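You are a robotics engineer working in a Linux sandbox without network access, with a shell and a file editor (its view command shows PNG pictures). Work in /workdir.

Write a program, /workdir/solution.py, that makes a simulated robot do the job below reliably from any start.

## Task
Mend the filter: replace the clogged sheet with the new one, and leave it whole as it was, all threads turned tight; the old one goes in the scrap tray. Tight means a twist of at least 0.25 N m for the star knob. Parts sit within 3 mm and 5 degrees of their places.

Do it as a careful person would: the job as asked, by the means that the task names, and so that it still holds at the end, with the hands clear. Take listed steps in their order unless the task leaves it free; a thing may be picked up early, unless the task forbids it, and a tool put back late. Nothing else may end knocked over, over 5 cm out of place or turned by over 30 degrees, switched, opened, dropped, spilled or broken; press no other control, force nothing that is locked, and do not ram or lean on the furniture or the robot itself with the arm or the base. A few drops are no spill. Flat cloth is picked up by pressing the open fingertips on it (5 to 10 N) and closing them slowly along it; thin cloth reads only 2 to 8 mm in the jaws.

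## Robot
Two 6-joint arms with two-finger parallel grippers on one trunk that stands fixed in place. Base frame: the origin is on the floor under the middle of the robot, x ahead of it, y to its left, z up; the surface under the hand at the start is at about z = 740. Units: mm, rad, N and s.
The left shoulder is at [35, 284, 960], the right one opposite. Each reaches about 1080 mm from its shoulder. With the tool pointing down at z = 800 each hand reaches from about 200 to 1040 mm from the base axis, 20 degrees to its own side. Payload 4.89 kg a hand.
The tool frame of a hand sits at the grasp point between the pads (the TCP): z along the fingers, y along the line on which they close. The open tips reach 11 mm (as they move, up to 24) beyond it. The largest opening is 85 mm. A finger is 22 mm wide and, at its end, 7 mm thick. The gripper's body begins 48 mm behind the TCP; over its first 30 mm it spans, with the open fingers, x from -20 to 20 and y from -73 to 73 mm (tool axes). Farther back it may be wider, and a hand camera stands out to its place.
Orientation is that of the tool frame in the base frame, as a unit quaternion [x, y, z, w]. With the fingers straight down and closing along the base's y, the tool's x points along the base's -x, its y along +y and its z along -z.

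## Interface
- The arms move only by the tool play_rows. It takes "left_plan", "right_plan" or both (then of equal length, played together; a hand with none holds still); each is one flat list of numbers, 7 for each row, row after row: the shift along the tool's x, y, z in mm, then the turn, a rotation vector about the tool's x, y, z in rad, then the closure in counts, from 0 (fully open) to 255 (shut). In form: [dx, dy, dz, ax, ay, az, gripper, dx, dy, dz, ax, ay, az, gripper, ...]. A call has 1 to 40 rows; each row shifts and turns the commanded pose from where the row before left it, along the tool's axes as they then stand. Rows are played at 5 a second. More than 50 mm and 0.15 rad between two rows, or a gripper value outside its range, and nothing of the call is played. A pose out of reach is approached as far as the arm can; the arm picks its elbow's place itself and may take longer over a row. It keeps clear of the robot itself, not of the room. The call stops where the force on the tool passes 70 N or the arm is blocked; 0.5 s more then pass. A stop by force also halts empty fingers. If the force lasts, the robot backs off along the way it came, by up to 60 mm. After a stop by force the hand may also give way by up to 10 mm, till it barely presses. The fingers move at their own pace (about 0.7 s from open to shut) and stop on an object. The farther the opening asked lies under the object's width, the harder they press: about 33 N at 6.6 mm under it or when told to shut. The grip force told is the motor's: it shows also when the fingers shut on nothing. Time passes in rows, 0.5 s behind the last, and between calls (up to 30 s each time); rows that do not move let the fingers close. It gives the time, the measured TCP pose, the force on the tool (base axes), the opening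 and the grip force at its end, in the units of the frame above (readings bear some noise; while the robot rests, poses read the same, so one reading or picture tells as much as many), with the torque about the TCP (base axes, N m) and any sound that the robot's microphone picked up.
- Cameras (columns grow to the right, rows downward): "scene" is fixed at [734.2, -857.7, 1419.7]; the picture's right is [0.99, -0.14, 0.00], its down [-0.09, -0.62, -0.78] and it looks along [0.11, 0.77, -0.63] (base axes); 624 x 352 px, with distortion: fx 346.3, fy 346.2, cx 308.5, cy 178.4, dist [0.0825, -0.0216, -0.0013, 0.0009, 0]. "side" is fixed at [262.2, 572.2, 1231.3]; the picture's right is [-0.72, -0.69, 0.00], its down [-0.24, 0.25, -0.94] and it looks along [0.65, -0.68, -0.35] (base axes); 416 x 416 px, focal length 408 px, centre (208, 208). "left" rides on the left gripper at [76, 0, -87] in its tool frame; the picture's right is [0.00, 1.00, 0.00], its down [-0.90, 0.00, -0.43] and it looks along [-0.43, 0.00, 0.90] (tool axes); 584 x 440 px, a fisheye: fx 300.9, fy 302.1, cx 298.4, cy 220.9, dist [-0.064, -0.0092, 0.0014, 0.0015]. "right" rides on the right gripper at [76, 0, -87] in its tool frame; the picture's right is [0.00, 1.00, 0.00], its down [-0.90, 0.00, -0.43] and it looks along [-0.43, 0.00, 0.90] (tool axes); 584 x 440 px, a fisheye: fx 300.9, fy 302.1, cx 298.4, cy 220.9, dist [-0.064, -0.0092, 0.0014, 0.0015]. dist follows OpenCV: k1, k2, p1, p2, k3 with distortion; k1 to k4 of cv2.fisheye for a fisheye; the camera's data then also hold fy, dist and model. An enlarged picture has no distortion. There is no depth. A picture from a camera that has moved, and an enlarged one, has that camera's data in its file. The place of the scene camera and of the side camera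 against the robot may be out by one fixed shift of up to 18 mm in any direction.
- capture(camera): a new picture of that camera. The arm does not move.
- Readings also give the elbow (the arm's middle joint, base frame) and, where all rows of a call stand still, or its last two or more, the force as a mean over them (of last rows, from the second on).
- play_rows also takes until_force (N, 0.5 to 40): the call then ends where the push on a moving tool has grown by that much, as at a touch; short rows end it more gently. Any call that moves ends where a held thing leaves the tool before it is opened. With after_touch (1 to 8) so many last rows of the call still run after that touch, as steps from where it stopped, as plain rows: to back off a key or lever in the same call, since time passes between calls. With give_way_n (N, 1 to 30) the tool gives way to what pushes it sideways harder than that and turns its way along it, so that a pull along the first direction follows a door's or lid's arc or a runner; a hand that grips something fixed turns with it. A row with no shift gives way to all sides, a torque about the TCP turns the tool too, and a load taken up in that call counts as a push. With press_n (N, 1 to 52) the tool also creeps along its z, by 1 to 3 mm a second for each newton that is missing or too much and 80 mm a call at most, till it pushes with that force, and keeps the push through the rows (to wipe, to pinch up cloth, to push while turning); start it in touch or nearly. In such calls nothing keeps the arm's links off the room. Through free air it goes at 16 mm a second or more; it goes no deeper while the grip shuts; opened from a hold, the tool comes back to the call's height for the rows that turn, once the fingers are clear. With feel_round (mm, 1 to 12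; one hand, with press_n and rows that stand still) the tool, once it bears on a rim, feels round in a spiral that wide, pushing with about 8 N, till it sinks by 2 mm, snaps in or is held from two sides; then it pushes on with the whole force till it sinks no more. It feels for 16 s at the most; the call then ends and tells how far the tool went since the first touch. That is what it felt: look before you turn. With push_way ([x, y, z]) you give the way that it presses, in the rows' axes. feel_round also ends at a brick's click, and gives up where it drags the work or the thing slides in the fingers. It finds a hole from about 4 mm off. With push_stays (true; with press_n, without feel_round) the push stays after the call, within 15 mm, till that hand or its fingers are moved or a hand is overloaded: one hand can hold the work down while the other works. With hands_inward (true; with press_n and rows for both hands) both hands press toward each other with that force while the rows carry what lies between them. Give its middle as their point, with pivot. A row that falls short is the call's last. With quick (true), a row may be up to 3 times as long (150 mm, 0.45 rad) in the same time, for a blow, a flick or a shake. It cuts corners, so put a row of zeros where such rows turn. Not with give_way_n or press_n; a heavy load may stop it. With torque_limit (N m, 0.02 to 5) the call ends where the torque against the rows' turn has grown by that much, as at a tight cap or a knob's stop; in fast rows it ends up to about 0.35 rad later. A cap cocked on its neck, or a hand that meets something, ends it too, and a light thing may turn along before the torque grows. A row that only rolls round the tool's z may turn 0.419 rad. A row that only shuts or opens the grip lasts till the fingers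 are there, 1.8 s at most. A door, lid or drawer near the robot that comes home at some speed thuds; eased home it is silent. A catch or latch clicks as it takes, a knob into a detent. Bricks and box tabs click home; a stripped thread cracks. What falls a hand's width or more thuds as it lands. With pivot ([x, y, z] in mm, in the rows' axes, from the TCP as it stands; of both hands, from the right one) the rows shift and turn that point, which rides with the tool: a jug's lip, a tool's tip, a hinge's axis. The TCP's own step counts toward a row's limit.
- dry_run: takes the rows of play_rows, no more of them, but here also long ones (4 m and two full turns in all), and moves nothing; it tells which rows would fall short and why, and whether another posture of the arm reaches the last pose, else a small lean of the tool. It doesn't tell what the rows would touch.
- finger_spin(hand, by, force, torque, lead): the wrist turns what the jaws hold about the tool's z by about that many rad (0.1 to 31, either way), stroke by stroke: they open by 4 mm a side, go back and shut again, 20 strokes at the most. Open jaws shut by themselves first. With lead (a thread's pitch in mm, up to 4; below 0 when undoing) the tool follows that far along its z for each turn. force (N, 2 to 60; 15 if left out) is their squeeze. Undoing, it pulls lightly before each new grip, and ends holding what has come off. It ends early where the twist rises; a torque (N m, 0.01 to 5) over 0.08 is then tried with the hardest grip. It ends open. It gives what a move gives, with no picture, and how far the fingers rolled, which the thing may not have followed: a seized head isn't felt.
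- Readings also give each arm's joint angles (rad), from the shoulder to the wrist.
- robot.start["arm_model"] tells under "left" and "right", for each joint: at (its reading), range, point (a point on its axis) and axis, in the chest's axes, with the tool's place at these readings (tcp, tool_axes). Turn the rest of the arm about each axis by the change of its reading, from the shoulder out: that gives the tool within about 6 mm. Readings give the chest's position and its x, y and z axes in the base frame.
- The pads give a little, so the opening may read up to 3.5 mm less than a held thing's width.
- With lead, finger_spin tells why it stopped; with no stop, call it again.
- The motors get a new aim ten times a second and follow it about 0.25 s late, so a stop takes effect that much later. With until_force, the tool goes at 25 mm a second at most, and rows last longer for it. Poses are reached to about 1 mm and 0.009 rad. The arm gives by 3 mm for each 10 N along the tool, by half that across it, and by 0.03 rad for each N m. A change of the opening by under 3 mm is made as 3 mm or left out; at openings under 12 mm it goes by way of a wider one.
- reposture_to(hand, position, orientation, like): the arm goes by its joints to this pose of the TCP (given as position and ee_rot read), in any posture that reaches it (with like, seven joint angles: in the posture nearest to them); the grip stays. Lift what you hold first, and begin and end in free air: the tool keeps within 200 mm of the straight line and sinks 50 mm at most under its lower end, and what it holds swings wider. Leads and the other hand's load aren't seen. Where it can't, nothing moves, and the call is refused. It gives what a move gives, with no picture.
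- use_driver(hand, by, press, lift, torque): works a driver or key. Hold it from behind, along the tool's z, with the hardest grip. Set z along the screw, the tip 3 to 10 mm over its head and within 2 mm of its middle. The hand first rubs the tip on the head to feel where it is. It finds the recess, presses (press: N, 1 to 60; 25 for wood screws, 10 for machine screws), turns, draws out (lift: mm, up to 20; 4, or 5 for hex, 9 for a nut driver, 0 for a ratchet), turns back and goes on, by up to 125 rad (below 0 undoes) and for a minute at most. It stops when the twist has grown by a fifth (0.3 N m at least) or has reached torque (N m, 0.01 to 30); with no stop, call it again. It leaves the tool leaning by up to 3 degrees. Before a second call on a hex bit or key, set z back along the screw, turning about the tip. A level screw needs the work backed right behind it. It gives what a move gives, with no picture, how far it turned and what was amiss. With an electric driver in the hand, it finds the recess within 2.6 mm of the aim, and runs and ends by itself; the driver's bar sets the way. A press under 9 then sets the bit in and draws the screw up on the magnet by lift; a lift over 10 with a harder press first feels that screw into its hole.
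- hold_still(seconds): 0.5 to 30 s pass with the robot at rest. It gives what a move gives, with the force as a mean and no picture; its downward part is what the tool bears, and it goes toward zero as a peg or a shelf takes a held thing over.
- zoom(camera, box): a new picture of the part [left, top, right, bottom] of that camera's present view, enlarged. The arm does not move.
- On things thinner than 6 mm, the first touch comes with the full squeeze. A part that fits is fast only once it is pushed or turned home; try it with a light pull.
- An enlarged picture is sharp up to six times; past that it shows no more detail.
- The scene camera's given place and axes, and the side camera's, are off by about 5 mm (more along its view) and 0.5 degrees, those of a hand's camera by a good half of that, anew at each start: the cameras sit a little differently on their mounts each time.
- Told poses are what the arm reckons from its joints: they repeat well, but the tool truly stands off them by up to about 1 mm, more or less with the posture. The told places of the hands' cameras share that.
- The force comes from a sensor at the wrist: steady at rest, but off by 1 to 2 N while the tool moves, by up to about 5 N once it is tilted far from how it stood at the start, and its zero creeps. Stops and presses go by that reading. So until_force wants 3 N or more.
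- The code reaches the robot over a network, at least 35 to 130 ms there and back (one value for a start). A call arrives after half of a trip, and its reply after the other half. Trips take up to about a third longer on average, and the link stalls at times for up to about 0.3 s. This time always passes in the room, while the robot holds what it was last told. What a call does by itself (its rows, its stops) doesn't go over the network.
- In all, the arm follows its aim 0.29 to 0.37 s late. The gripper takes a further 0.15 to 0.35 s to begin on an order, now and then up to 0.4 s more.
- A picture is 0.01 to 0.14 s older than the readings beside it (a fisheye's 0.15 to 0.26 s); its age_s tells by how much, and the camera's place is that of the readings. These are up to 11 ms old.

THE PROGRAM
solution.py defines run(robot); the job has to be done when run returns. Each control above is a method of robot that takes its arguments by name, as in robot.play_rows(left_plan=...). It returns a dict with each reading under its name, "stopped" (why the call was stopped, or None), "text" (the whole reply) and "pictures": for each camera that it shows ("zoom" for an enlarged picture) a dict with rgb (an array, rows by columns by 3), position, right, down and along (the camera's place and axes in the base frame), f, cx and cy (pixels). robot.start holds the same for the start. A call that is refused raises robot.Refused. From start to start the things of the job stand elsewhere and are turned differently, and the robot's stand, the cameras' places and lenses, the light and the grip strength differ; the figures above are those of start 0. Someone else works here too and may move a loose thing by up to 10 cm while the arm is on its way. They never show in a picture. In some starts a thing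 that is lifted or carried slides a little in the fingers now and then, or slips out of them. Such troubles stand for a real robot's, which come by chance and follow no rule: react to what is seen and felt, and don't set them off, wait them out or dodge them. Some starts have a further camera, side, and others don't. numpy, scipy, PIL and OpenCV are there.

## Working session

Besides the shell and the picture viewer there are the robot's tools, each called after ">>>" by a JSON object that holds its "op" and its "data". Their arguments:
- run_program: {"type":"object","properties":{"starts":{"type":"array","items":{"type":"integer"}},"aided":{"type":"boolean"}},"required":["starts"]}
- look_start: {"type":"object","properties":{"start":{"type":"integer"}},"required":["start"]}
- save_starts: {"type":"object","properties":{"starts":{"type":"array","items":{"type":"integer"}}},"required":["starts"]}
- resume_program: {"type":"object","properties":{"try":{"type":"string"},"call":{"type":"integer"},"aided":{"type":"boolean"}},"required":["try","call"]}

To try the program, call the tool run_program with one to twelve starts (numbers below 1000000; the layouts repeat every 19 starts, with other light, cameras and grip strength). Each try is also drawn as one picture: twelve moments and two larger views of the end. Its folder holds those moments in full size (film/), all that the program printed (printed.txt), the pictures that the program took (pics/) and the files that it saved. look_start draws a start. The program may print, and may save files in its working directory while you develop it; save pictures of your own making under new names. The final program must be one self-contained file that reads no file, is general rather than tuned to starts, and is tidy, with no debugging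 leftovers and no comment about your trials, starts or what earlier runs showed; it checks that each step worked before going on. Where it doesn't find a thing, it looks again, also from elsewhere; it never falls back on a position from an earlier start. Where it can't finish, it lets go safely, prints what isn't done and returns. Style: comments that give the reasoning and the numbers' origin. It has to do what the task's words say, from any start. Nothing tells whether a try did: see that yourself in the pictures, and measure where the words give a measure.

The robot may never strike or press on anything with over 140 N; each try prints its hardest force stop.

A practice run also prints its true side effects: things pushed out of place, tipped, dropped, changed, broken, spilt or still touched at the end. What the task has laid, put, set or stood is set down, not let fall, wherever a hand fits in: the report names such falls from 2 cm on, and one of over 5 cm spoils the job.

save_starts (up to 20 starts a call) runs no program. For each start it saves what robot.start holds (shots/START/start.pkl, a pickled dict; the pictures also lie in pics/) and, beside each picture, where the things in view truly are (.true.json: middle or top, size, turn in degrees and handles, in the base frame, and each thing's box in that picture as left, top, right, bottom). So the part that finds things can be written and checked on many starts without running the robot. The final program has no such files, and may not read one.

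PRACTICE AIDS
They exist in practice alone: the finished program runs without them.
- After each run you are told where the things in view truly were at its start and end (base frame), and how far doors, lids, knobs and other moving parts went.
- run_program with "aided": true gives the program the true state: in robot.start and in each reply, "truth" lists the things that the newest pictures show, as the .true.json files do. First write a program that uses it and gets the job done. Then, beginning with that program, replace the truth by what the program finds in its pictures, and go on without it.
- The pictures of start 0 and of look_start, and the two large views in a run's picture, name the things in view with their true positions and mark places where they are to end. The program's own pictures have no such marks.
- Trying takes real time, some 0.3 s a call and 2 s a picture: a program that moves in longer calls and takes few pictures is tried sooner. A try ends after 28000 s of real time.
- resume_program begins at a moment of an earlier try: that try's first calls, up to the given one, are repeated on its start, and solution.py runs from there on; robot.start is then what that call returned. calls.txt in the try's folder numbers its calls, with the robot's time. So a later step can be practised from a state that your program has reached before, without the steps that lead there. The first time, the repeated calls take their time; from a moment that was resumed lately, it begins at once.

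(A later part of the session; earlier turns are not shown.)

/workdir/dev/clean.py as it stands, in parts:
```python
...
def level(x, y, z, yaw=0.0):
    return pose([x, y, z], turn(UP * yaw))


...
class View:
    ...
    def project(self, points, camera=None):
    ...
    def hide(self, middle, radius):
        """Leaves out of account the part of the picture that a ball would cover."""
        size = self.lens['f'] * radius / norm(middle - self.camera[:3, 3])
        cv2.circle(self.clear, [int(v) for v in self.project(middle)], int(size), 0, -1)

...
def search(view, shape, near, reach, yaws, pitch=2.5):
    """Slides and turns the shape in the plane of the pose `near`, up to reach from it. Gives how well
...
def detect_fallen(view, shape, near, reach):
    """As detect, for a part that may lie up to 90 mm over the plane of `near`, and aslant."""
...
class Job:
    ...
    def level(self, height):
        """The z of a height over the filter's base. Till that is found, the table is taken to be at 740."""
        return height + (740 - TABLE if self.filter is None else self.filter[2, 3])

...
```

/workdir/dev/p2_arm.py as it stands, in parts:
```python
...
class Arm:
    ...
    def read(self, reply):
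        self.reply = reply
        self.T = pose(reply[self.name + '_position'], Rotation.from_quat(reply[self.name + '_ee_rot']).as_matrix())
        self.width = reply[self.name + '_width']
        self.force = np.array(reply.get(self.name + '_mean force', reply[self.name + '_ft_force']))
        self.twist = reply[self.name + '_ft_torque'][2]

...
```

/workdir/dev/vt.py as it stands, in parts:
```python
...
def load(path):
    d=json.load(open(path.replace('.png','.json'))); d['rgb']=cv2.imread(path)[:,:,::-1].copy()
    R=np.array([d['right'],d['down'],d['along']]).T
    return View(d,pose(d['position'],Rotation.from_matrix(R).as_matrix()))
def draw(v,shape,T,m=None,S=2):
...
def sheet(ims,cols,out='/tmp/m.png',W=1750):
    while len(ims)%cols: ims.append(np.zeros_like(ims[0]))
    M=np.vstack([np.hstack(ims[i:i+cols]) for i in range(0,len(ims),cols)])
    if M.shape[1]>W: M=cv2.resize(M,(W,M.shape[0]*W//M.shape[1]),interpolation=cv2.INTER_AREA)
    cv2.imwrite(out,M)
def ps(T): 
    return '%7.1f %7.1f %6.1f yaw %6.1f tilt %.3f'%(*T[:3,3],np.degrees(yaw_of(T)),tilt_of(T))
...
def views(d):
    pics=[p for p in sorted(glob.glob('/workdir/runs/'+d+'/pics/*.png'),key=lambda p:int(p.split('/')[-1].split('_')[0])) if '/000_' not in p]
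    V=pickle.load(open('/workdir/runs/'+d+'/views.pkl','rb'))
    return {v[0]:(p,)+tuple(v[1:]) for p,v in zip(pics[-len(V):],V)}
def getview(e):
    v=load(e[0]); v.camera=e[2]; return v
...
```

>>> {"op": "run_program", "data": {"starts": [101,104,109,115], "aided": true}}

```text
start 101: the program ran to its end; ended at 1117 s after 601 calls; force stops 0; side effects: none; picture: runs/029_start101/film.png
truly, at the start (base frame, mm): new sheet middle [863.0, 316.0, 758.0], turned -107.0 degrees; hop screen middle [810.0, 100.0, 806.0], turned -90.0 degrees; filter frame middle [810.0, 100.0, 797.0], turned -90.0 degrees; pressure plate middle [810.0, 100.0, 840.0], turned -90.0 degrees; star knob middle [810.0, 168.0, 833.0], turned -90.0 degrees; star knob middle [810.0, 32.0, 833.0], turned -90.0 degrees; clogged sheet middle [810.0, 100.0, 788.0], turned -90.0 degrees; scrap tray top [830.0, -220.0, 744.0], turned -90.0 degrees
truly, at the end (base frame, mm): new sheet middle [863.0, 316.0, 758.0], turned -107.0 degrees; hop screen middle [810.0, 100.0, 806.0], turned -90.0 degrees; filter frame middle [810.0, 100.0, 797.0], turned -90.0 degrees; pressure plate middle [810.0, 100.0, 840.0], turned -90.0 degrees; star knob middle [722.0, 63.0, 760.0], turned 124.0 degrees; star knob middle [810.0, 32.0, 833.0], turned -90.0 degrees; clogged sheet middle [810.0, 100.0, 788.0], turned -90.0 degrees; scrap tray top [830.0, -220.0, 744.0], turned -90.0 degrees; sheet rest middle [767.0, 345.0, 748.0], turned -107.0 degrees
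46 10 tilt 0 dist 31; 46 10 tilt 0 dist 20; 46 10 tilt 180 dist 132; 110 10 tilt 0 dist 25; 110 10 tilt 90 dist 72; Mishap: the jaws missed the left knob
Mishap: the fingers met something over the left knob
Mishap: the fingers met something over the left knob
Mishap: the fingers met something over the left knob
Mishap: the fingers met something over the left knob
Mishap: the fingers met something over the left knob
Mishap: the fingers met something over the left knob
Mishap: the fingers met something over the left knob
Stopped, as it went wrong time after time. Not done: test

start 104: the program ran to its end; ended at 929 s after 481 calls; force stops 0; side effects: none; picture: runs/029_start104/film.png
truly, at the start (base frame, mm): new sheet middle [850.0, 251.0, 758.0], turned -97.0 degrees; hop screen middle [810.0, 50.0, 806.0], turned -90.0 degrees; filter frame middle [810.0, 50.0, 797.0], turned -90.0 degrees; pressure plate middle [810.0, 50.0, 840.0], turned -90.0 degrees; star knob middle [810.0, 118.0, 833.0], turned -90.0 degrees; star knob middle [810.0, -18.0, 833.0], turned -90.0 degrees; clogged sheet middle [810.0, 50.0, 788.0], turned -90.0 degrees; scrap tray top [830.0, -270.0, 744.0], turned -90.0 degrees; sheet rest middle [750.0, 262.0, 748.0], turned -97.0 degrees; scrap tray middle [830.0, -270.0, 755.0], turned -90.0 degrees
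truly, at the end (base frame, mm): new sheet middle [850.0, 251.0, 758.0], turned -97.0 degrees; hop screen middle [810.0, 50.0, 806.0], turned -90.0 degrees; filter frame middle [810.0, 50.0, 797.0], turned -90.0 degrees; pressure plate middle [810.0, 50.0, 840.0], turned -90.0 degrees; star knob middle [724.0, 54.0, 758.0], turned -140.0 degrees; star knob middle [810.0, -18.0, 833.0], turned -90.0 degrees; clogged sheet middle [810.0, 50.0, 788.0], turned -90.0 degrees; scrap tray top [830.0, -270.0, 744.0], turned -90.0 degrees; sheet rest middle [750.0, 262.0, 748.0], turned -97.0 degrees
46 10 tilt 0 dist 25; 46 10 tilt 180 dist 31; 46 10 tilt 180 dist 60; 110 10 tilt 61 dist 85; Stopped, as the left knob was not found. Not done: test

start 109: the program ran to its end; ended at 1119 s after 607 calls; force stops 0; side effects: none; picture: runs/029_start109/film.png
truly, at the start (base frame, mm): new sheet middle [894.0, 277.0, 758.0], turned -105.0 degrees; hop screen middle [810.0, 0.0, 806.0], turned -90.0 degrees; filter frame middle [810.0, 0.0, 797.0], turned -90.0 degrees; pressure plate middle [810.0, 0.0, 840.0], turned -90.0 degrees; star knob middle [810.0, 68.0, 833.0], turned -90.0 degrees; star knob middle [810.0, -68.0, 833.0], turned -90.0 degrees; clogged sheet middle [810.0, 0.0, 788.0], turned -90.0 degrees; scrap tray top [830.0, -320.0, 744.0], turned -90.0 degrees; sheet rest middle [798.0, 302.0, 748.0], turned -105.0 degrees
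truly, at the end (base frame, mm): new sheet middle [894.0, 277.0, 758.0], turned -105.0 degrees; hop screen middle [810.0, 0.0, 806.0], turned -90.0 degrees; filter frame middle [810.0, 0.0, 797.0], turned -90.0 degrees; pressure plate middle [810.0, 0.0, 840.0], turned -90.0 degrees; star knob middle [723.0, 1.0, 756.0], turned -95.0 degrees; star knob middle [810.0, -68.0, 833.0], turned -90.0 degrees; clogged sheet middle [810.0, 0.0, 788.0], turned -90.0 degrees; scrap tray top [830.0, -320.0, 744.0], turned -90.0 degrees
46 10 tilt 180 dist 82; 46 10 tilt 0 dist 74; 46 10 tilt 60 dist 43; 110 10 tilt 180 dist 85; Mishap: the jaws missed the left knob
Mishap: the left knob is not where it was left
Mishap: the left knob is not where it was left
Mishap: the left knob is not where it was left
Mishap: the left knob is not where it was left
Mishap: the left knob is not where it was left
Mishap: the left knob is not where it was left
Mishap: the left knob is not where it was left
Stopped, as it went wrong time after time. Not done: test

start 115: the program ran to its end; ended at 1864 s after 968 calls; force stops 0; side effects: none; picture: runs/029_start115/film.png
truly, at the start (base frame, mm): new sheet middle [881.0, 352.0, 758.0], turned -65.0 degrees; hop screen middle [810.0, 0.0, 806.0], turned -90.0 degrees; filter frame middle [810.0, 0.0, 797.0], turned -90.0 degrees; pressure plate middle [810.0, 0.0, 840.0], turned -90.0 degrees; star knob middle [810.0, 68.0, 833.0], turned -90.0 degrees; star knob middle [810.0, -68.0, 833.0], turned -90.0 degrees; clogged sheet middle [810.0, 0.0, 788.0], turned -90.0 degrees; scrap tray top [830.0, -320.0, 744.0], turned -90.0 degrees; scrap tray middle [830.0, -320.0, 755.0], turned -90.0 degrees
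truly, at the end (base frame, mm): new sheet middle [881.0, 352.0, 758.0], turned -65.0 degrees; hop screen middle [810.0, 0.0, 806.0], turned -90.0 degrees; filter frame middle [810.0, 0.0, 797.0], turned -90.0 degrees; pressure plate middle [810.0, 0.0, 840.0], turned -90.0 degrees; star knob middle [734.0, 41.0, 756.0], turned -140.0 degrees; star knob middle [810.0, -68.0, 833.0], turned -90.0 degrees; clogged sheet middle [810.0, 0.0, 788.0], turned -90.0 degrees; scrap tray top [830.0, -320.0, 744.0], turned -90.0 degrees
46 10 tilt 0 dist 79; Mishap: the left knob has left the fingers
46 10 tilt 0 dist 82; 46 10 tilt 90 dist 55; 110 10 tilt 60 dist 78; Mishap: the left knob is caught
110 10 tilt 0 dist 25; 110 10 tilt 90 dist 33; 46 35 tilt 180 dist 104; Mishap: the fingers met something over the left knob
Mishap: the fingers met something over the left knob
Mishap: the fingers met something over the left knob
Mishap: the fingers met something over the left knob
Mishap: the fingers met something over the left knob
Mishap: the fingers met something over the left knob
Mishap: the fingers met something over the left knob
Mishap: the fingers met something over the left knob
Stopped, as it went wrong time after time. Not done: test
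```

```bash
cd /workdir; cat > /tmp/m.py <<'E'
exec(open('/workdir/dev/vt.py').read())
ims=[]
for d,ks in (('029_start101',(-1,-2)),('029_start104',(-11,-10)),('029_start109',(-1,-2)),('029_start115',(-1,-2))):
    V=views(d); ns=sorted(V)
    for k in ks:
        e=V[ns[k]]; v=getview(e); t=e[4]['star knob']; t=[x for x in t if x['centre'][2]<800][0]
        p=v.project(np.array(t['centre'],float)); im=cv2.copyMakeBorder(v.lens['rgb'][:,:,::-1],110,110,110,110,cv2.BORDER_CONSTANT)
        x,y=np.clip(p,0,[583,439]).astype(int); c=cv2.resize(im[y:y+220,x:x+220],(330,330),interpolation=cv2.INTER_CUBIC)
        cv2.putText(c,'%s #%d'%(d[-3:],ns[k]),(4,16),0,.5,(0,0,255)); ims.append(c)
sheet(ims,4)
E
python3 /tmp/m.py; for s in 101 115; do grep -E "until_f=4 .*STOP|match_knob" runs/029_start$s/log.txt | tail -9 | cut -c1-135; done; for s in 104 109; do grep -E "match_knob" runs/029_start$s/log.txt | tail -22 | head -8 | cut -c1-130; done
```

```text
  #557 1037s l 18r [-0.03 -0.18 45.    0.    0.    0.  ] g255 until_f=4 > [728.9, 68.7, 802.8] q -0.002 F [-0.3, -0.5, 0.6] M 0.03 w 0.
    match_knob knob on its side (731.4 68.4 737.6 y-146.8 t0.000) 0.53 truth [([722.0, 63.0, 760.0], 214.0, 90), ([810.0, 32.0, 833.0],
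  #569 1056s l 23r [  0.     0.16 110.     0.     0.     0.  ] g80 until_f=4 > [726.3, 65.1, 835.9] q 1.677 F [-1.5, 0.1, 1.1] M 0.02 w
    match_knob knob on its side (730.0 70.5 740.0 y-145.3 t0.000) 0.45 truth [([722.0, 63.0, 760.0], 214.0, 90), ([810.0, 32.0, 833.0],
    match_knob knob on its side (737.5 132.9 817.0 y1.6 t0.000) 0.25 truth [([722.0, 63.0, 760.0], 214.0, 90), ([810.0, 32.0, 833.0], 0
    match_knob knob on its side (730.9 69.2 740.0 y-147.7 t0.000) 0.50 truth [([722.0, 63.0, 760.0], 214.0, 90), ([810.0, 32.0, 833.0],
  #583 1088s l 18r [ 0.19  0.06 45.    0.    0.    0.  ] g255 until_f=4 > [731.3, 68.3, 803.0] q -0.002 F [-0.5, -0.3, 1.0] M 0.01 w 0.
    match_knob knob on its side (727.1 66.8 737.8 y-144.4 t0.000) 0.51 truth [([722.0, 63.0, 760.0], 214.0, 90), ([810.0, 32.0, 833.0],
  #595 1106s l 22r [ -0.62  -0.15 109.8    0.     0.     0.  ] g80 until_f=4 > [722.6, 63.6, 835.7] q -1.421 F [-1.6, 0.0, 1.5] M 0.02 
  #916 1758s l 18r [ 0.02  0.09 45.    0.    0.    0.  ] g255 until_f=4 > [734.5, 40.1, 796.9] q 0.0 F [0.0, 0.0, 0.9] M 0.01 w 0.0 24.
    match_knob knob on its head (734.0 41.1 740.2 y64.3 t0.000) 0.57 truth [([734.0, 41.0, 756.0], -50.0, 180), ([810.0, -68.0, 833.0],
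  #931 1786s r 22r [ -0.     0.65 109.4    0.     0.     0.  ] g111 until_f=4 > [734.0, 40.3, 828.7] q 0.365 F [0.6, -0.1, 1.0] M 0.05 
    match_knob knob on its head (734.0 41.1 740.1 y53.4 t0.000) 0.53 truth [([734.0, 41.0, 756.0], -50.0, 180), ([810.0, -68.0, 833.0],
    match_knob knob on its side (737.3 40.3 817.1 y180.0 t0.000) 0.44 truth [([734.0, 41.0, 756.0], -50.0, 180), ([810.0, -68.0, 833.0]
    match_knob knob on its head (734.0 41.1 740.1 y69.3 t0.000) 0.56 truth [([734.0, 41.0, 756.0], -50.0, 180), ([810.0, -68.0, 833.0],
  #947 1825s l 18r [ 0.06 -0.19 45.    0.    0.    0.  ] g255 until_f=4 > [735.0, 41.4, 796.9] q -0.003 F [-0.3, 0.1, 1.4] M 0.03 w 0.0
    match_knob knob on its head (734.0 41.1 740.3 y73.6 t0.000) 0.43 truth [([734.0, 41.0, 756.0], -50.0, 180), ([810.0, -68.0, 833.0],
  #962 1853s r 22r [ -0.89  -0.15 109.     0.     0.     0.  ] g111 until_f=4 > [734.5, 41.2, 829.0] q -2.944 F [0.8, -0.5, 1.1] M 0.04
    match_knob knob on its side (779.7 55.3 740.0 y173.6 t0.000) 0.25 truth [([724.0, 54.0, 758.0], -50.0, 61), ([810.0, -18.0, 83
    match_knob knob on its side (750.2 25.2 817.0 y-170.4 t0.000) 0.19 truth [([724.0, 54.0, 758.0], -50.0, 61), ([810.0, -18.0, 8
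    match_knob knob on its side (741.1 61.2 740.0 y176.9 t0.000) 0.21 truth [([724.0, 54.0, 758.0], -50.0, 61), ([810.0, -18.0, 83
    match_knob knob on its side (838.3 91.0 740.0 y42.7 t0.000) 0.28 truth [([724.0, 54.0, 758.0], -50.0, 61), ([810.0, -18.0, 833
    match_knob knob on its side (790.2 22.8 817.0 y-36.7 t0.000) 0.25 truth [([724.0, 54.0, 758.0], -50.0, 61), ([810.0, -18.0, 83
    match_knob knob on its side (820.5 70.5 740.0 y-91.4 t0.000) 0.14 truth [([724.0, 54.0, 758.0], -50.0, 61), ([810.0, -18.0, 83
    match_knob knob on its side (1092.5 130.2 740.0 y-100.5 t0.000) 0.42 truth [([724.0, 54.0, 758.0], -50.0, 61), ([810.0, -18.0,
    match_knob knob on its side (732.7 27.7 817.0 y1.5 t0.000) 0.32 truth [([724.0, 54.0, 758.0], -50.0, 61), ([810.0, -18.0, 833.
    match_knob knob on its side (727.4 -4.3 774.9 y-1.8 t0.000) 0.20 truth [([723.0, 1.0, 756.0], -5.0, 180), ([810.0, -68.0, 833.
    match_knob knob on its head (728.8 2.5 774.9 y85.2 t0.000) 0.22 truth [([723.0, 1.0, 756.0], -5.0, 180), ([810.0, -68.0, 833.0
    match_knob knob on its head (721.9 0.9 739.9 y56.5 t0.000) 0.50 truth [([723.0, 1.0, 756.0], -5.0, 180), ([810.0, -68.0, 833.0
    match_knob knob on its side (737.3 -37.5 816.9 y1.4 t0.000) 0.31 truth [([723.0, 1.0, 756.0], -5.0, 180), ([810.0, -68.0, 833.
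    match_knob knob on its head (721.9 0.9 739.9 y55.2 t0.000) 0.50 truth [([723.0, 1.0, 756.0], -5.0, 180), ([810.0, -68.0, 833.0
    match_knob knob on its side (733.9 -0.1 774.6 y-90.5 t0.000) 0.20 truth [([723.0, 1.0, 756.0], -5.0, 180), ([810.0, -68.0, 833
    match_knob knob on its head (728.9 2.2 774.6 y82.5 t0.000) 0.22 truth [([723.0, 1.0, 756.0], -5.0, 180), ([810.0, -68.0, 833.0
    match_knob knob on its head (721.9 0.9 739.9 y53.8 t0.000) 0.49 truth [([723.0, 1.0, 756.0], -5.0, 180), ([810.0, -68.0, 833.0
```

View /tmp/m.png

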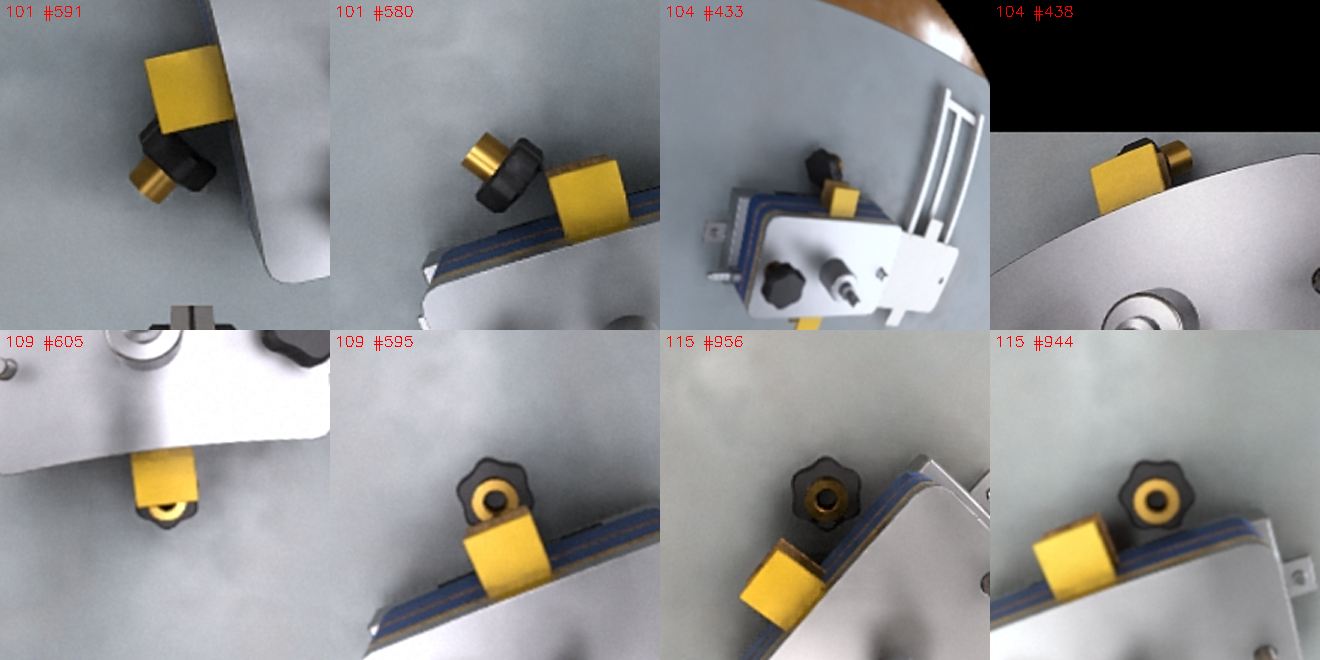

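```bash
cd /workdir; cat > /tmp/n.py <<'E'
exec(open('/workdir/dev/vt.py').read())
import re,os
from multiprocessing import Pool
def job(d):
    V=views(d); L=open('/workdir/runs/'+d+'/log.txt').read().split('\n'); out=[]
    fl=[l for l in L if l.startswith('   filter (')][-1]; fx,fy=map(float,re.findall(r'\(([-\d.]+) ([-\d.]+)',fl)[0])
    for n,e in V.items():
        if e[3][2,3]<985 or n<100 or 'star knob' not in e[4]: continue
        cam=e[2][:3,3]-[fx,fy,0]
        if cam[0]>-60 or abs(cam[1])>260: continue
        v=getview(e)
        ks=[np.array(t['centre'])-[fx,fy,0] for t in e[4]['star knob']]
        for k in ks:
            if k[2]>800: v.hide(k+[fx,fy,4],28)
        near=[k for k in ks if k[2]<800 and np.hypot(k[0]+85,k[1])<75]
        s,T=search(v,'knob',level(fx-85,fy,740),55,[0,.5],2.5)
        out.append((bool(near),round(float(s),2),d[-8:],n,cam.round(),(T[:2,3]-[fx,fy]).round(),near[0][:2].round() if near else ''))
    return out
ds=[os.path.basename(d) for d in sorted(glob.glob('/workdir/runs/029_*')+glob.glob('/workdir/runs/023_*'))]
with Pool(2) as p: R=sum(p.map(job,ds),[])
T=[r for r in R if r[0]]; F=sorted([r for r in R if not r[0]],key=lambda r:-r[1])
for r in T:
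    if '104' in r[2] or r[3]%2: print(*r[1:])
print(len(F),'without:'); [print(*r[1:]) for r in F[:6]]
E
python3 /tmp/n.py
```

```text
0.32 3_start3 785 [-133.  112. 1079.] [-60.  25.] [-74.  63.]
0.37 start101 383 [-245.   -3. 1088.] [-100.   -2.] [-100.   -7.]
0.36 start101 415 [-149.   -2. 1078.] [-88. -35.] [-88. -38.]
0.36 start101 441 [-135.  -36. 1078.] [-88. -35.] [-88. -38.]
0.36 start101 467 [-133.  -35. 1078.] [-85. -35.] [-88. -38.]
0.34 start101 525 [-133.  -36. 1078.] [-88. -35.] [-88. -38.]
0.33 start101 551 [-135.  -35. 1078.] [-88. -38.] [-88. -38.]
0.34 start101 577 [-133.  -35. 1078.] [-88. -35.] [-88. -38.]
0.27 start104 196 [-247.   -3. 1091.] [-50.  38.] [-149.   22.]
0.28 start104 199 [-221.   14. 1079.] [-48.  35.] [-149.   22.]
0.45 start104 404 [-248.   -3. 1090.] [-95.   2.] [-86.   4.]
0.44 start104 407 [-215.   16. 1080.] [-95.   2.] [-86.   4.]
0.18 start104 415 [-295.   66. 1080.] [-108.    2.] [-86.   4.]
0.43 start104 423 [-294.  -34. 1082.] [-95.   0.] [-86.   4.]
0.51 start104 433 [-200. -249. 1137.] [-88. -10.] [-86.   4.]
0.28 start104 442 [-199.  147. 1137.] [-92.   8.] [-86.   4.]
0.44 start104 447 [-181.  -50. 1139.] [-92.  -2.] [-86.   4.]
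0.43 start104 453 [-177.  -52. 1137.] [-92.  -2.] [-86.   4.]
0.53 start104 471 [-280. -202. 1137.] [-92. -10.] [-86.   4.]
0.38 start104 480 [-278.   99. 1138.] [-95.   5.] [-86.   4.]
0.46 start109 153 [-244.   -3. 1086.] [-108.  -30.] [-96. -31.]
0.44 start109 459 [-202.   17. 1075.] [-95.   2.] [-87.   1.]
0.49 start115 405 [-216.   23. 1080.] [-122.  -20.] [-121.  -20.]
0.62 start115 495 [-213.   22. 1079.] [-102.    8.] [-94.   6.]
0.35 start115 753 [-177.  147. 1080.] [-85.  48.] [-76.  41.]
0.34 start115 775 [-136.   42. 1080.] [-62.  32.] [-76.  41.]
0.34 start115 801 [-136.   42. 1080.] [-62.  32.] [-76.  41.]
0.31 start115 827 [-135.   43. 1080.] [-62.  32.] [-76.  41.]
0.31 start115 853 [-136.   45. 1080.] [-62.  32.] [-76.  41.]
0.32 start115 879 [-136.   42. 1079.] [-62.  32.] [-76.  41.]
0.31 start115 941 [-135.   42. 1081.] [-60.  32.] [-76.  41.]
79 without:
0.5 start109 267 [-203.   17. 1075.] [-112.   40.] 
0.49 start109 264 [-244.   -3. 1085.] [-115.   38.] 
0.38 start115 628 [-212.   22. 1081.] [-48.  35.] 
0.37 start115 671 [-212.   21. 1080.] [-48.  35.] 
0.36 3_start1 476 [-154. -220. 1075.] [-58. -10.] 
0.36 start115 295 [-225.   19. 1081.] [-48. -40.] 
```

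```bash
cd /workdir; cat > /tmp/f.py <<'E'
exec(open('/workdir/dev/vt.py').read())
v=load('/workdir/runs/027_start2002/pics/321_left.png')
print(json.load(open('/workdir/runs/027_start2002/pics/321_left.json'))['position'])
for near in (level(860,0,740),level(840,-30,740),level(820,20,740)):
    T=detect_fallen(v,'frame',near,160); print(None if T is None else ps(T))
v2=load('/workdir/runs/027_start2002/pics/302_right.png')
sheet([draw(v,'frame',T,S=1),draw(v2,'frame',level(860,0,790),S=1)],2)
E
python3 /tmp/f.py; sed -n '250,279p' runs/027_start2002/calls.txt | tr '\n' ';'; grep -h "spot frame" runs/028_start2002/log.txt
```

```text
[764.5, 20.2, 1078.3]
  865.8    -2.5  788.3 yaw   -0.6 tilt 0.085
  865.8    -2.5  788.5 yaw   -0.5 tilt 0.086
  865.8    -2.5  788.3 yaw   -0.6 tilt 0.085
250 459.0 s play_rows;251 460.0 s play_rows;252 461.4 s play_rows;253 463.4 s play_rows;254 466.2 s play_rows;255 467.4 s play_rows;256 470.8 s play_rows;257 473.1 s play_rows;258 474.2 s hold_still;259 474.4 s capture;260 476.0 s play_rows;261 477.8 s play_rows;262 478.9 s play_rows;263 482.0 s play_rows;264 483.2 s hold_still;265 484.7 s play_rows;266 485.9 s hold_still;267 488.8 s play_rows;268 490.4 s play_rows;269 492.2 s play_rows;270 493.2 s play_rows;271 494.5 s play_rows;272 498.1 s play_rows;273 499.2 s play_rows;274 502.7 s play_rows;275 504.9 s play_rows;276 506.1 s hold_still;277 506.2 s capture;278 509.9 s play_rows;279 513.2 s play_rows;== reserve_spot frame
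   spot frame (684.4 -387.9 740.5 y0.0 t0.000)
```

View /tmp/m.png

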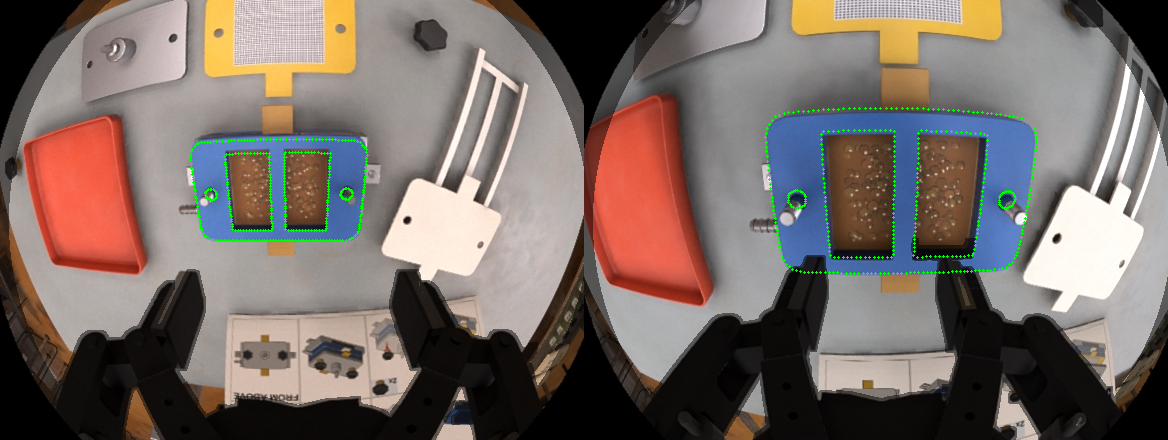

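```bash
cd /workdir/dev && cat build.sh && wc -l p*.py && cat p0_head.py && cat p2_arm.py
```

```text
#!/bin/bash
cd /workdir; cat dev/p0_head.py dev/p1_vision.py dev/p2_arm.py dev/p3_job.py > dev/clean.py
if [ "$1" = clean ]; then cp dev/clean.py solution.py; else cat dev/clean.py dev/p9_debug.py > solution.py; [ -n "$1" ] && echo "_INJECT = lambda part, where, n, rng: $1" >> solution.py; fi
python3 -c "exec(open('solution.py').read())" && wc -l solution.py; date
    96 p0_head.py
   230 p1_v1.py
   279 p1_v3.py
   312 p1_vision.py
   139 p2_arm.py
   126 p2_v1.py
   133 p2_v3.py
   777 p3_job.py
   531 p3_v1.py
   574 p3_v2.py
   645 p3_v3.py
   758 p3_v4.py
    85 p9_debug.py
  4685 total
"""Replaces the clogged sheet of a plate filter.

From the base up, the filter is: sheet, frame, screen and plate, all threaded on two studs and clamped by two
star knobs. The knobs are unscrewed and the layers laid out on bare table, the old sheet goes into the tray,
and the filter is built up again on the new sheet and screwed tight.

Things are found in the hand cameras' pictures by their colour and outline. Every step checks its result by
sight or touch; after a mishap the hands are freed, what was lost is sought, and the step is tried anew.
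Units are mm, rad and N.
"""
from contextlib import suppress
from itertools import chain, product

import cv2
import numpy as np
from numpy.linalg import inv, norm
from scipy.optimize import least_squares
from scipy.spatial.transform import Rotation

UP = np.array([0.0, 0.0, 1.0])


class Mishap(Exception):
    """Something went otherwise than expected; the step may be tried anew."""


class Trouble(Exception):
    """A step that cannot be done."""


# ---------------------------------------------------------------- poses


def pose(position, rotation=np.eye(3)):
    """A 4 x 4 transform."""
    T = np.eye(4)
    T[:3, :3], T[:3, 3] = rotation, position
    return T


def turn(vector):
    return Rotation.from_rotvec(vector).as_matrix()


def turn_between(A, B):
    """The rotation vector from pose A to pose B, in A's axes."""
    return Rotation.from_matrix(A[:3, :3].T @ B[:3, :3]).as_rotvec()


def level(x, y, z, yaw=0.0):
    return pose([x, y, z], turn(UP * yaw))


def yaw_of(T):
    return np.arctan2(T[1, 0], T[0, 0])


def tilt_of(T):
    return np.arccos(min(1.0, abs(T[2, 2])))


def moved(T, shift):
    """T shifted along the base's axes."""
    return pose(T[:3, 3] + shift, T[:3, :3])


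def at_height(T, z):
    return moved(T, UP * (z - T[2, 3]))


def levelled(T):
    return level(*T[:3, 3], yaw_of(T))


def nudged(T, step):
    """T shifted by step[:3] and turned by step[3:], in its own axes."""
    return T @ pose(step[:3], turn(step[3:]))


def apply(T, points):
    return points @ T[:3, :3].T + T[:3, 3]


def apart(A, B):
    return norm(A[:3, 3] - B[:3, 3])


def best_of(scored):
    """The (score, thing) pair with the highest score."""
    return max(scored, key=lambda pair: pair[0])


def hand_down(x, y, z, yaw=0.0, lean=0.0):
    """A tool pose with the fingers down. At yaw 0 the camera is on the robot's
    side; a lean swings the fingertips away from the camera's side."""
    return level(x, y, z, yaw) @ pose([0, 0, 0], turn([0, np.pi - lean, 0]))


# ---------------------------------------------------------------- arms

# The opening in mm that the jaws take at these closures, as read from them.
OPENINGS, CLOSURES = [0, 18.4, 30.3, 41.1, 52.4, 61.2, 65.3, 85.3], [255, 200, 165, 130, 100, 70, 60, 0]
TIP = 23.7            # how far nearly shut fingertips reach beyond the TCP
MAX_STRETCH = 814     # upper arm and forearm add up to 817 mm
EASY_STRETCH = 800    # leaves room for a part that lies a little off its place
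MAX_ROLL = 3.02       # the wrist's range is 3.05 rad either way


class Arm:
    def __init__(self, robot, name):
        self.robot, self.name = robot, name
        self.side = 1 if name == 'left' else -1
        self.shoulder = np.add(robot.start['chest position'], robot.start['arm_model'][name]['point'][0])
        self.closure = 0
        self.read(robot.start)
        self.told_axes = self.T[:3, :3].T @ self.camera_axes(robot.start['pictures'][name])
        self.mount = pose([76, 0, -87], self.told_axes)   # the camera in the tool's frame
        self.filter = None                                # the filter's base as this arm reckons it
        self.load = None                                  # the part in the jaws
        self.idle_force = None                            # the reading before the jaws closed on it
        self.hold = None                                  # its pose in the tool's frame

    def read(self, reply):
        self.reply = reply
        self.T = pose(reply[self.name + '_position'], Rotation.from_quat(reply[self.name + '_ee_rot']).as_matrix())
        self.width = reply[self.name + '_width']
        self.force = np.array(reply.get(self.name + '_mean force', reply[self.name + '_ft_force']))
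        self.twist = reply[self.name + '_ft_torque'][2]

    def posture(self, T):
        """How far the arm is stretched, and how its wrist is rolled, at the tool pose T. From the arm
        model: the wrist lies 242 mm behind the TCP, 133.3 mm beside the arm's plane, on a 99.7 mm link."""
        way = T[:3, 2]
        wrist = T[:3, 3] - 242 * way - self.shoulder
        bearing = np.arctan2(wrist[1], wrist[0]) + self.side * np.arcsin(min(1, 133.3 / norm(wrist[:2])))
        out = np.array([np.cos(bearing), np.sin(bearing), 0])
        link = np.cross(way, np.cross(UP, out))
        link /= norm(link)
        end = wrist - 99.7 * link
        return np.hypot(end @ out, end[2]), np.arctan2(np.cross(T[:3, 0], link) @ way, -link @ T[:3, 0])

    def roll_at(self, T=None):
        return self.posture(self.T if T is None else T)[1]

    def rolled(self, T, roll):
        """T turned about the tool's z till the wrist stands at that roll."""
        return nudged(T, [0, 0, 0, 0, 0, roll - self.roll_at(T)])

    def within_reach(self, T):
        """The pose nearest to T that the arm can take."""
        while self.posture(T)[0] > MAX_STRETCH:
            inward = (self.shoulder - T[:3, 3]) * [1, 1, 0]
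            T = moved(T, inward / norm(inward))
        return self.rolled(T, np.clip(self.roll_at(T), -MAX_ROLL, MAX_ROLL))

    def holds(self):
        return self.load is not None and self.width > self.load.grip.least

    def load_height(self):
        return (self.T @ self.hold)[2, 3]

    def play(self, steps, **options):
        """Plays rows of six numbers with the present closure. Tells whether an asked-for stop came."""
        for first in range(0, len(steps), 40):
            plan = [float(v) for step in steps[first:first + 40] for v in (*step, self.closure)]
            try:
                self.read(self.robot.play_rows(**{self.name + '_plan': plan}, **options))
            except self.robot.Refused as refusal:
                raise Mishap(f'a move was refused: {refusal}') from None
            if self.load and not self.holds():
                raise Mishap(f'the {self.load.name} has left the fingers')
            if self.reply['stopped']:
                if options.keys() & {'until_force', 'torque_limit', 'feel_round'}:
                    return True
                raise Mishap(self.reply['stopped'])
        return False

    def rest(self):
        self.read(self.robot.hold_still(seconds=0.5))

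    def jaws(self, opening):
        closure = float(np.interp(opening, OPENINGS, CLOSURES))
        if closure != self.closure:
            self.closure = closure
            self.play([np.zeros(6)])

    def shift(self, by, step=45.0, **options):
        """A straight move along the base's axes that leaves the orientation alone."""
        count = max(1, int(np.ceil(norm(by) / step)))
        return self.play([[*(self.T[:3, :3].T @ by / count), 0, 0, 0]] * count, **options)

    def feel(self, by, force=5.0, step=5.0):
        """A slow vertical move that ends at a touch, and tells whether there was one."""
        return self.shift(UP * by, step, until_force=force)

    def roll(self, by, advance=0.0, rate=0.41, **options):
        count = max(1, int(np.ceil(abs(by) / rate)))
        return self.play([[0, 0, advance / count, 0, 0, by / count]] * count, **options)

    def go(self, T, wary=False):
        """A straight move; a wary one is slow and ends at a touch. A large turn is made as a pure roll, which
        keeps within the wrist's range, and at the end nearer to the robot, where a load has room to swing."""
        T = self.within_reach(T)
        roll = self.roll_at(T) - self.roll_at()
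        if abs(roll) > 0.6:
            if self.load and T[0, 3] < self.T[0, 3] - 20:
                self.go(self.rolled(T, self.roll_at()))
            self.roll(roll, rate=0.3 if self.load else 0.41)
        swing, way = turn_between(self.T, T), T[:3, 3] - self.T[:3, 3]
        count = int(max(1, np.ceil(norm(way) / (5 if wary else 35 if self.load else 48)), np.ceil(norm(swing) / 0.14)))
        axes = [self.T[:3, :3] @ turn(swing * k / count) for k in range(count)]
        steps = [np.r_[R.T @ way, swing] / count for R in axes]
        if self.play(steps, **({'until_force': 8} if wary else {})):
            raise Mishap('the hand met something on its way')

    def travel(self, T, height):
        """Takes the hand to T. The TCP crosses the table no lower than height, and is wary below it."""
        if norm(T[:2, 3] - self.T[:2, 3]) > 50 or abs(self.roll_at(T) - self.roll_at()) > 0.6:
            if self.T[2, 3] < height - 5:
                self.go(at_height(self.T, height))
            if T[2, 3] < height - 10:
                self.go(at_height(T, height))
        self.go(T, wary=T[2, 3] < height - 10)

    @staticmethod
    def camera_axes(picture):
        return Rotation.from_matrix(np.array([picture[k] for k in ('right', 'down', 'along')]).T).as_matrix()

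    def look(self):
        # The picture is up to 0.26 s old, so the hand must have stood for that long.
        self.rest()
        picture = self.robot.capture(camera=self.name)['pictures'][self.name]
        # The camera's axes are told to more digits than the tool's quaternion.
        self.T = pose(self.T[:3, 3], self.camera_axes(picture) @ self.told_axes.T)
        return View(picture, self.T @ self.mount)
```

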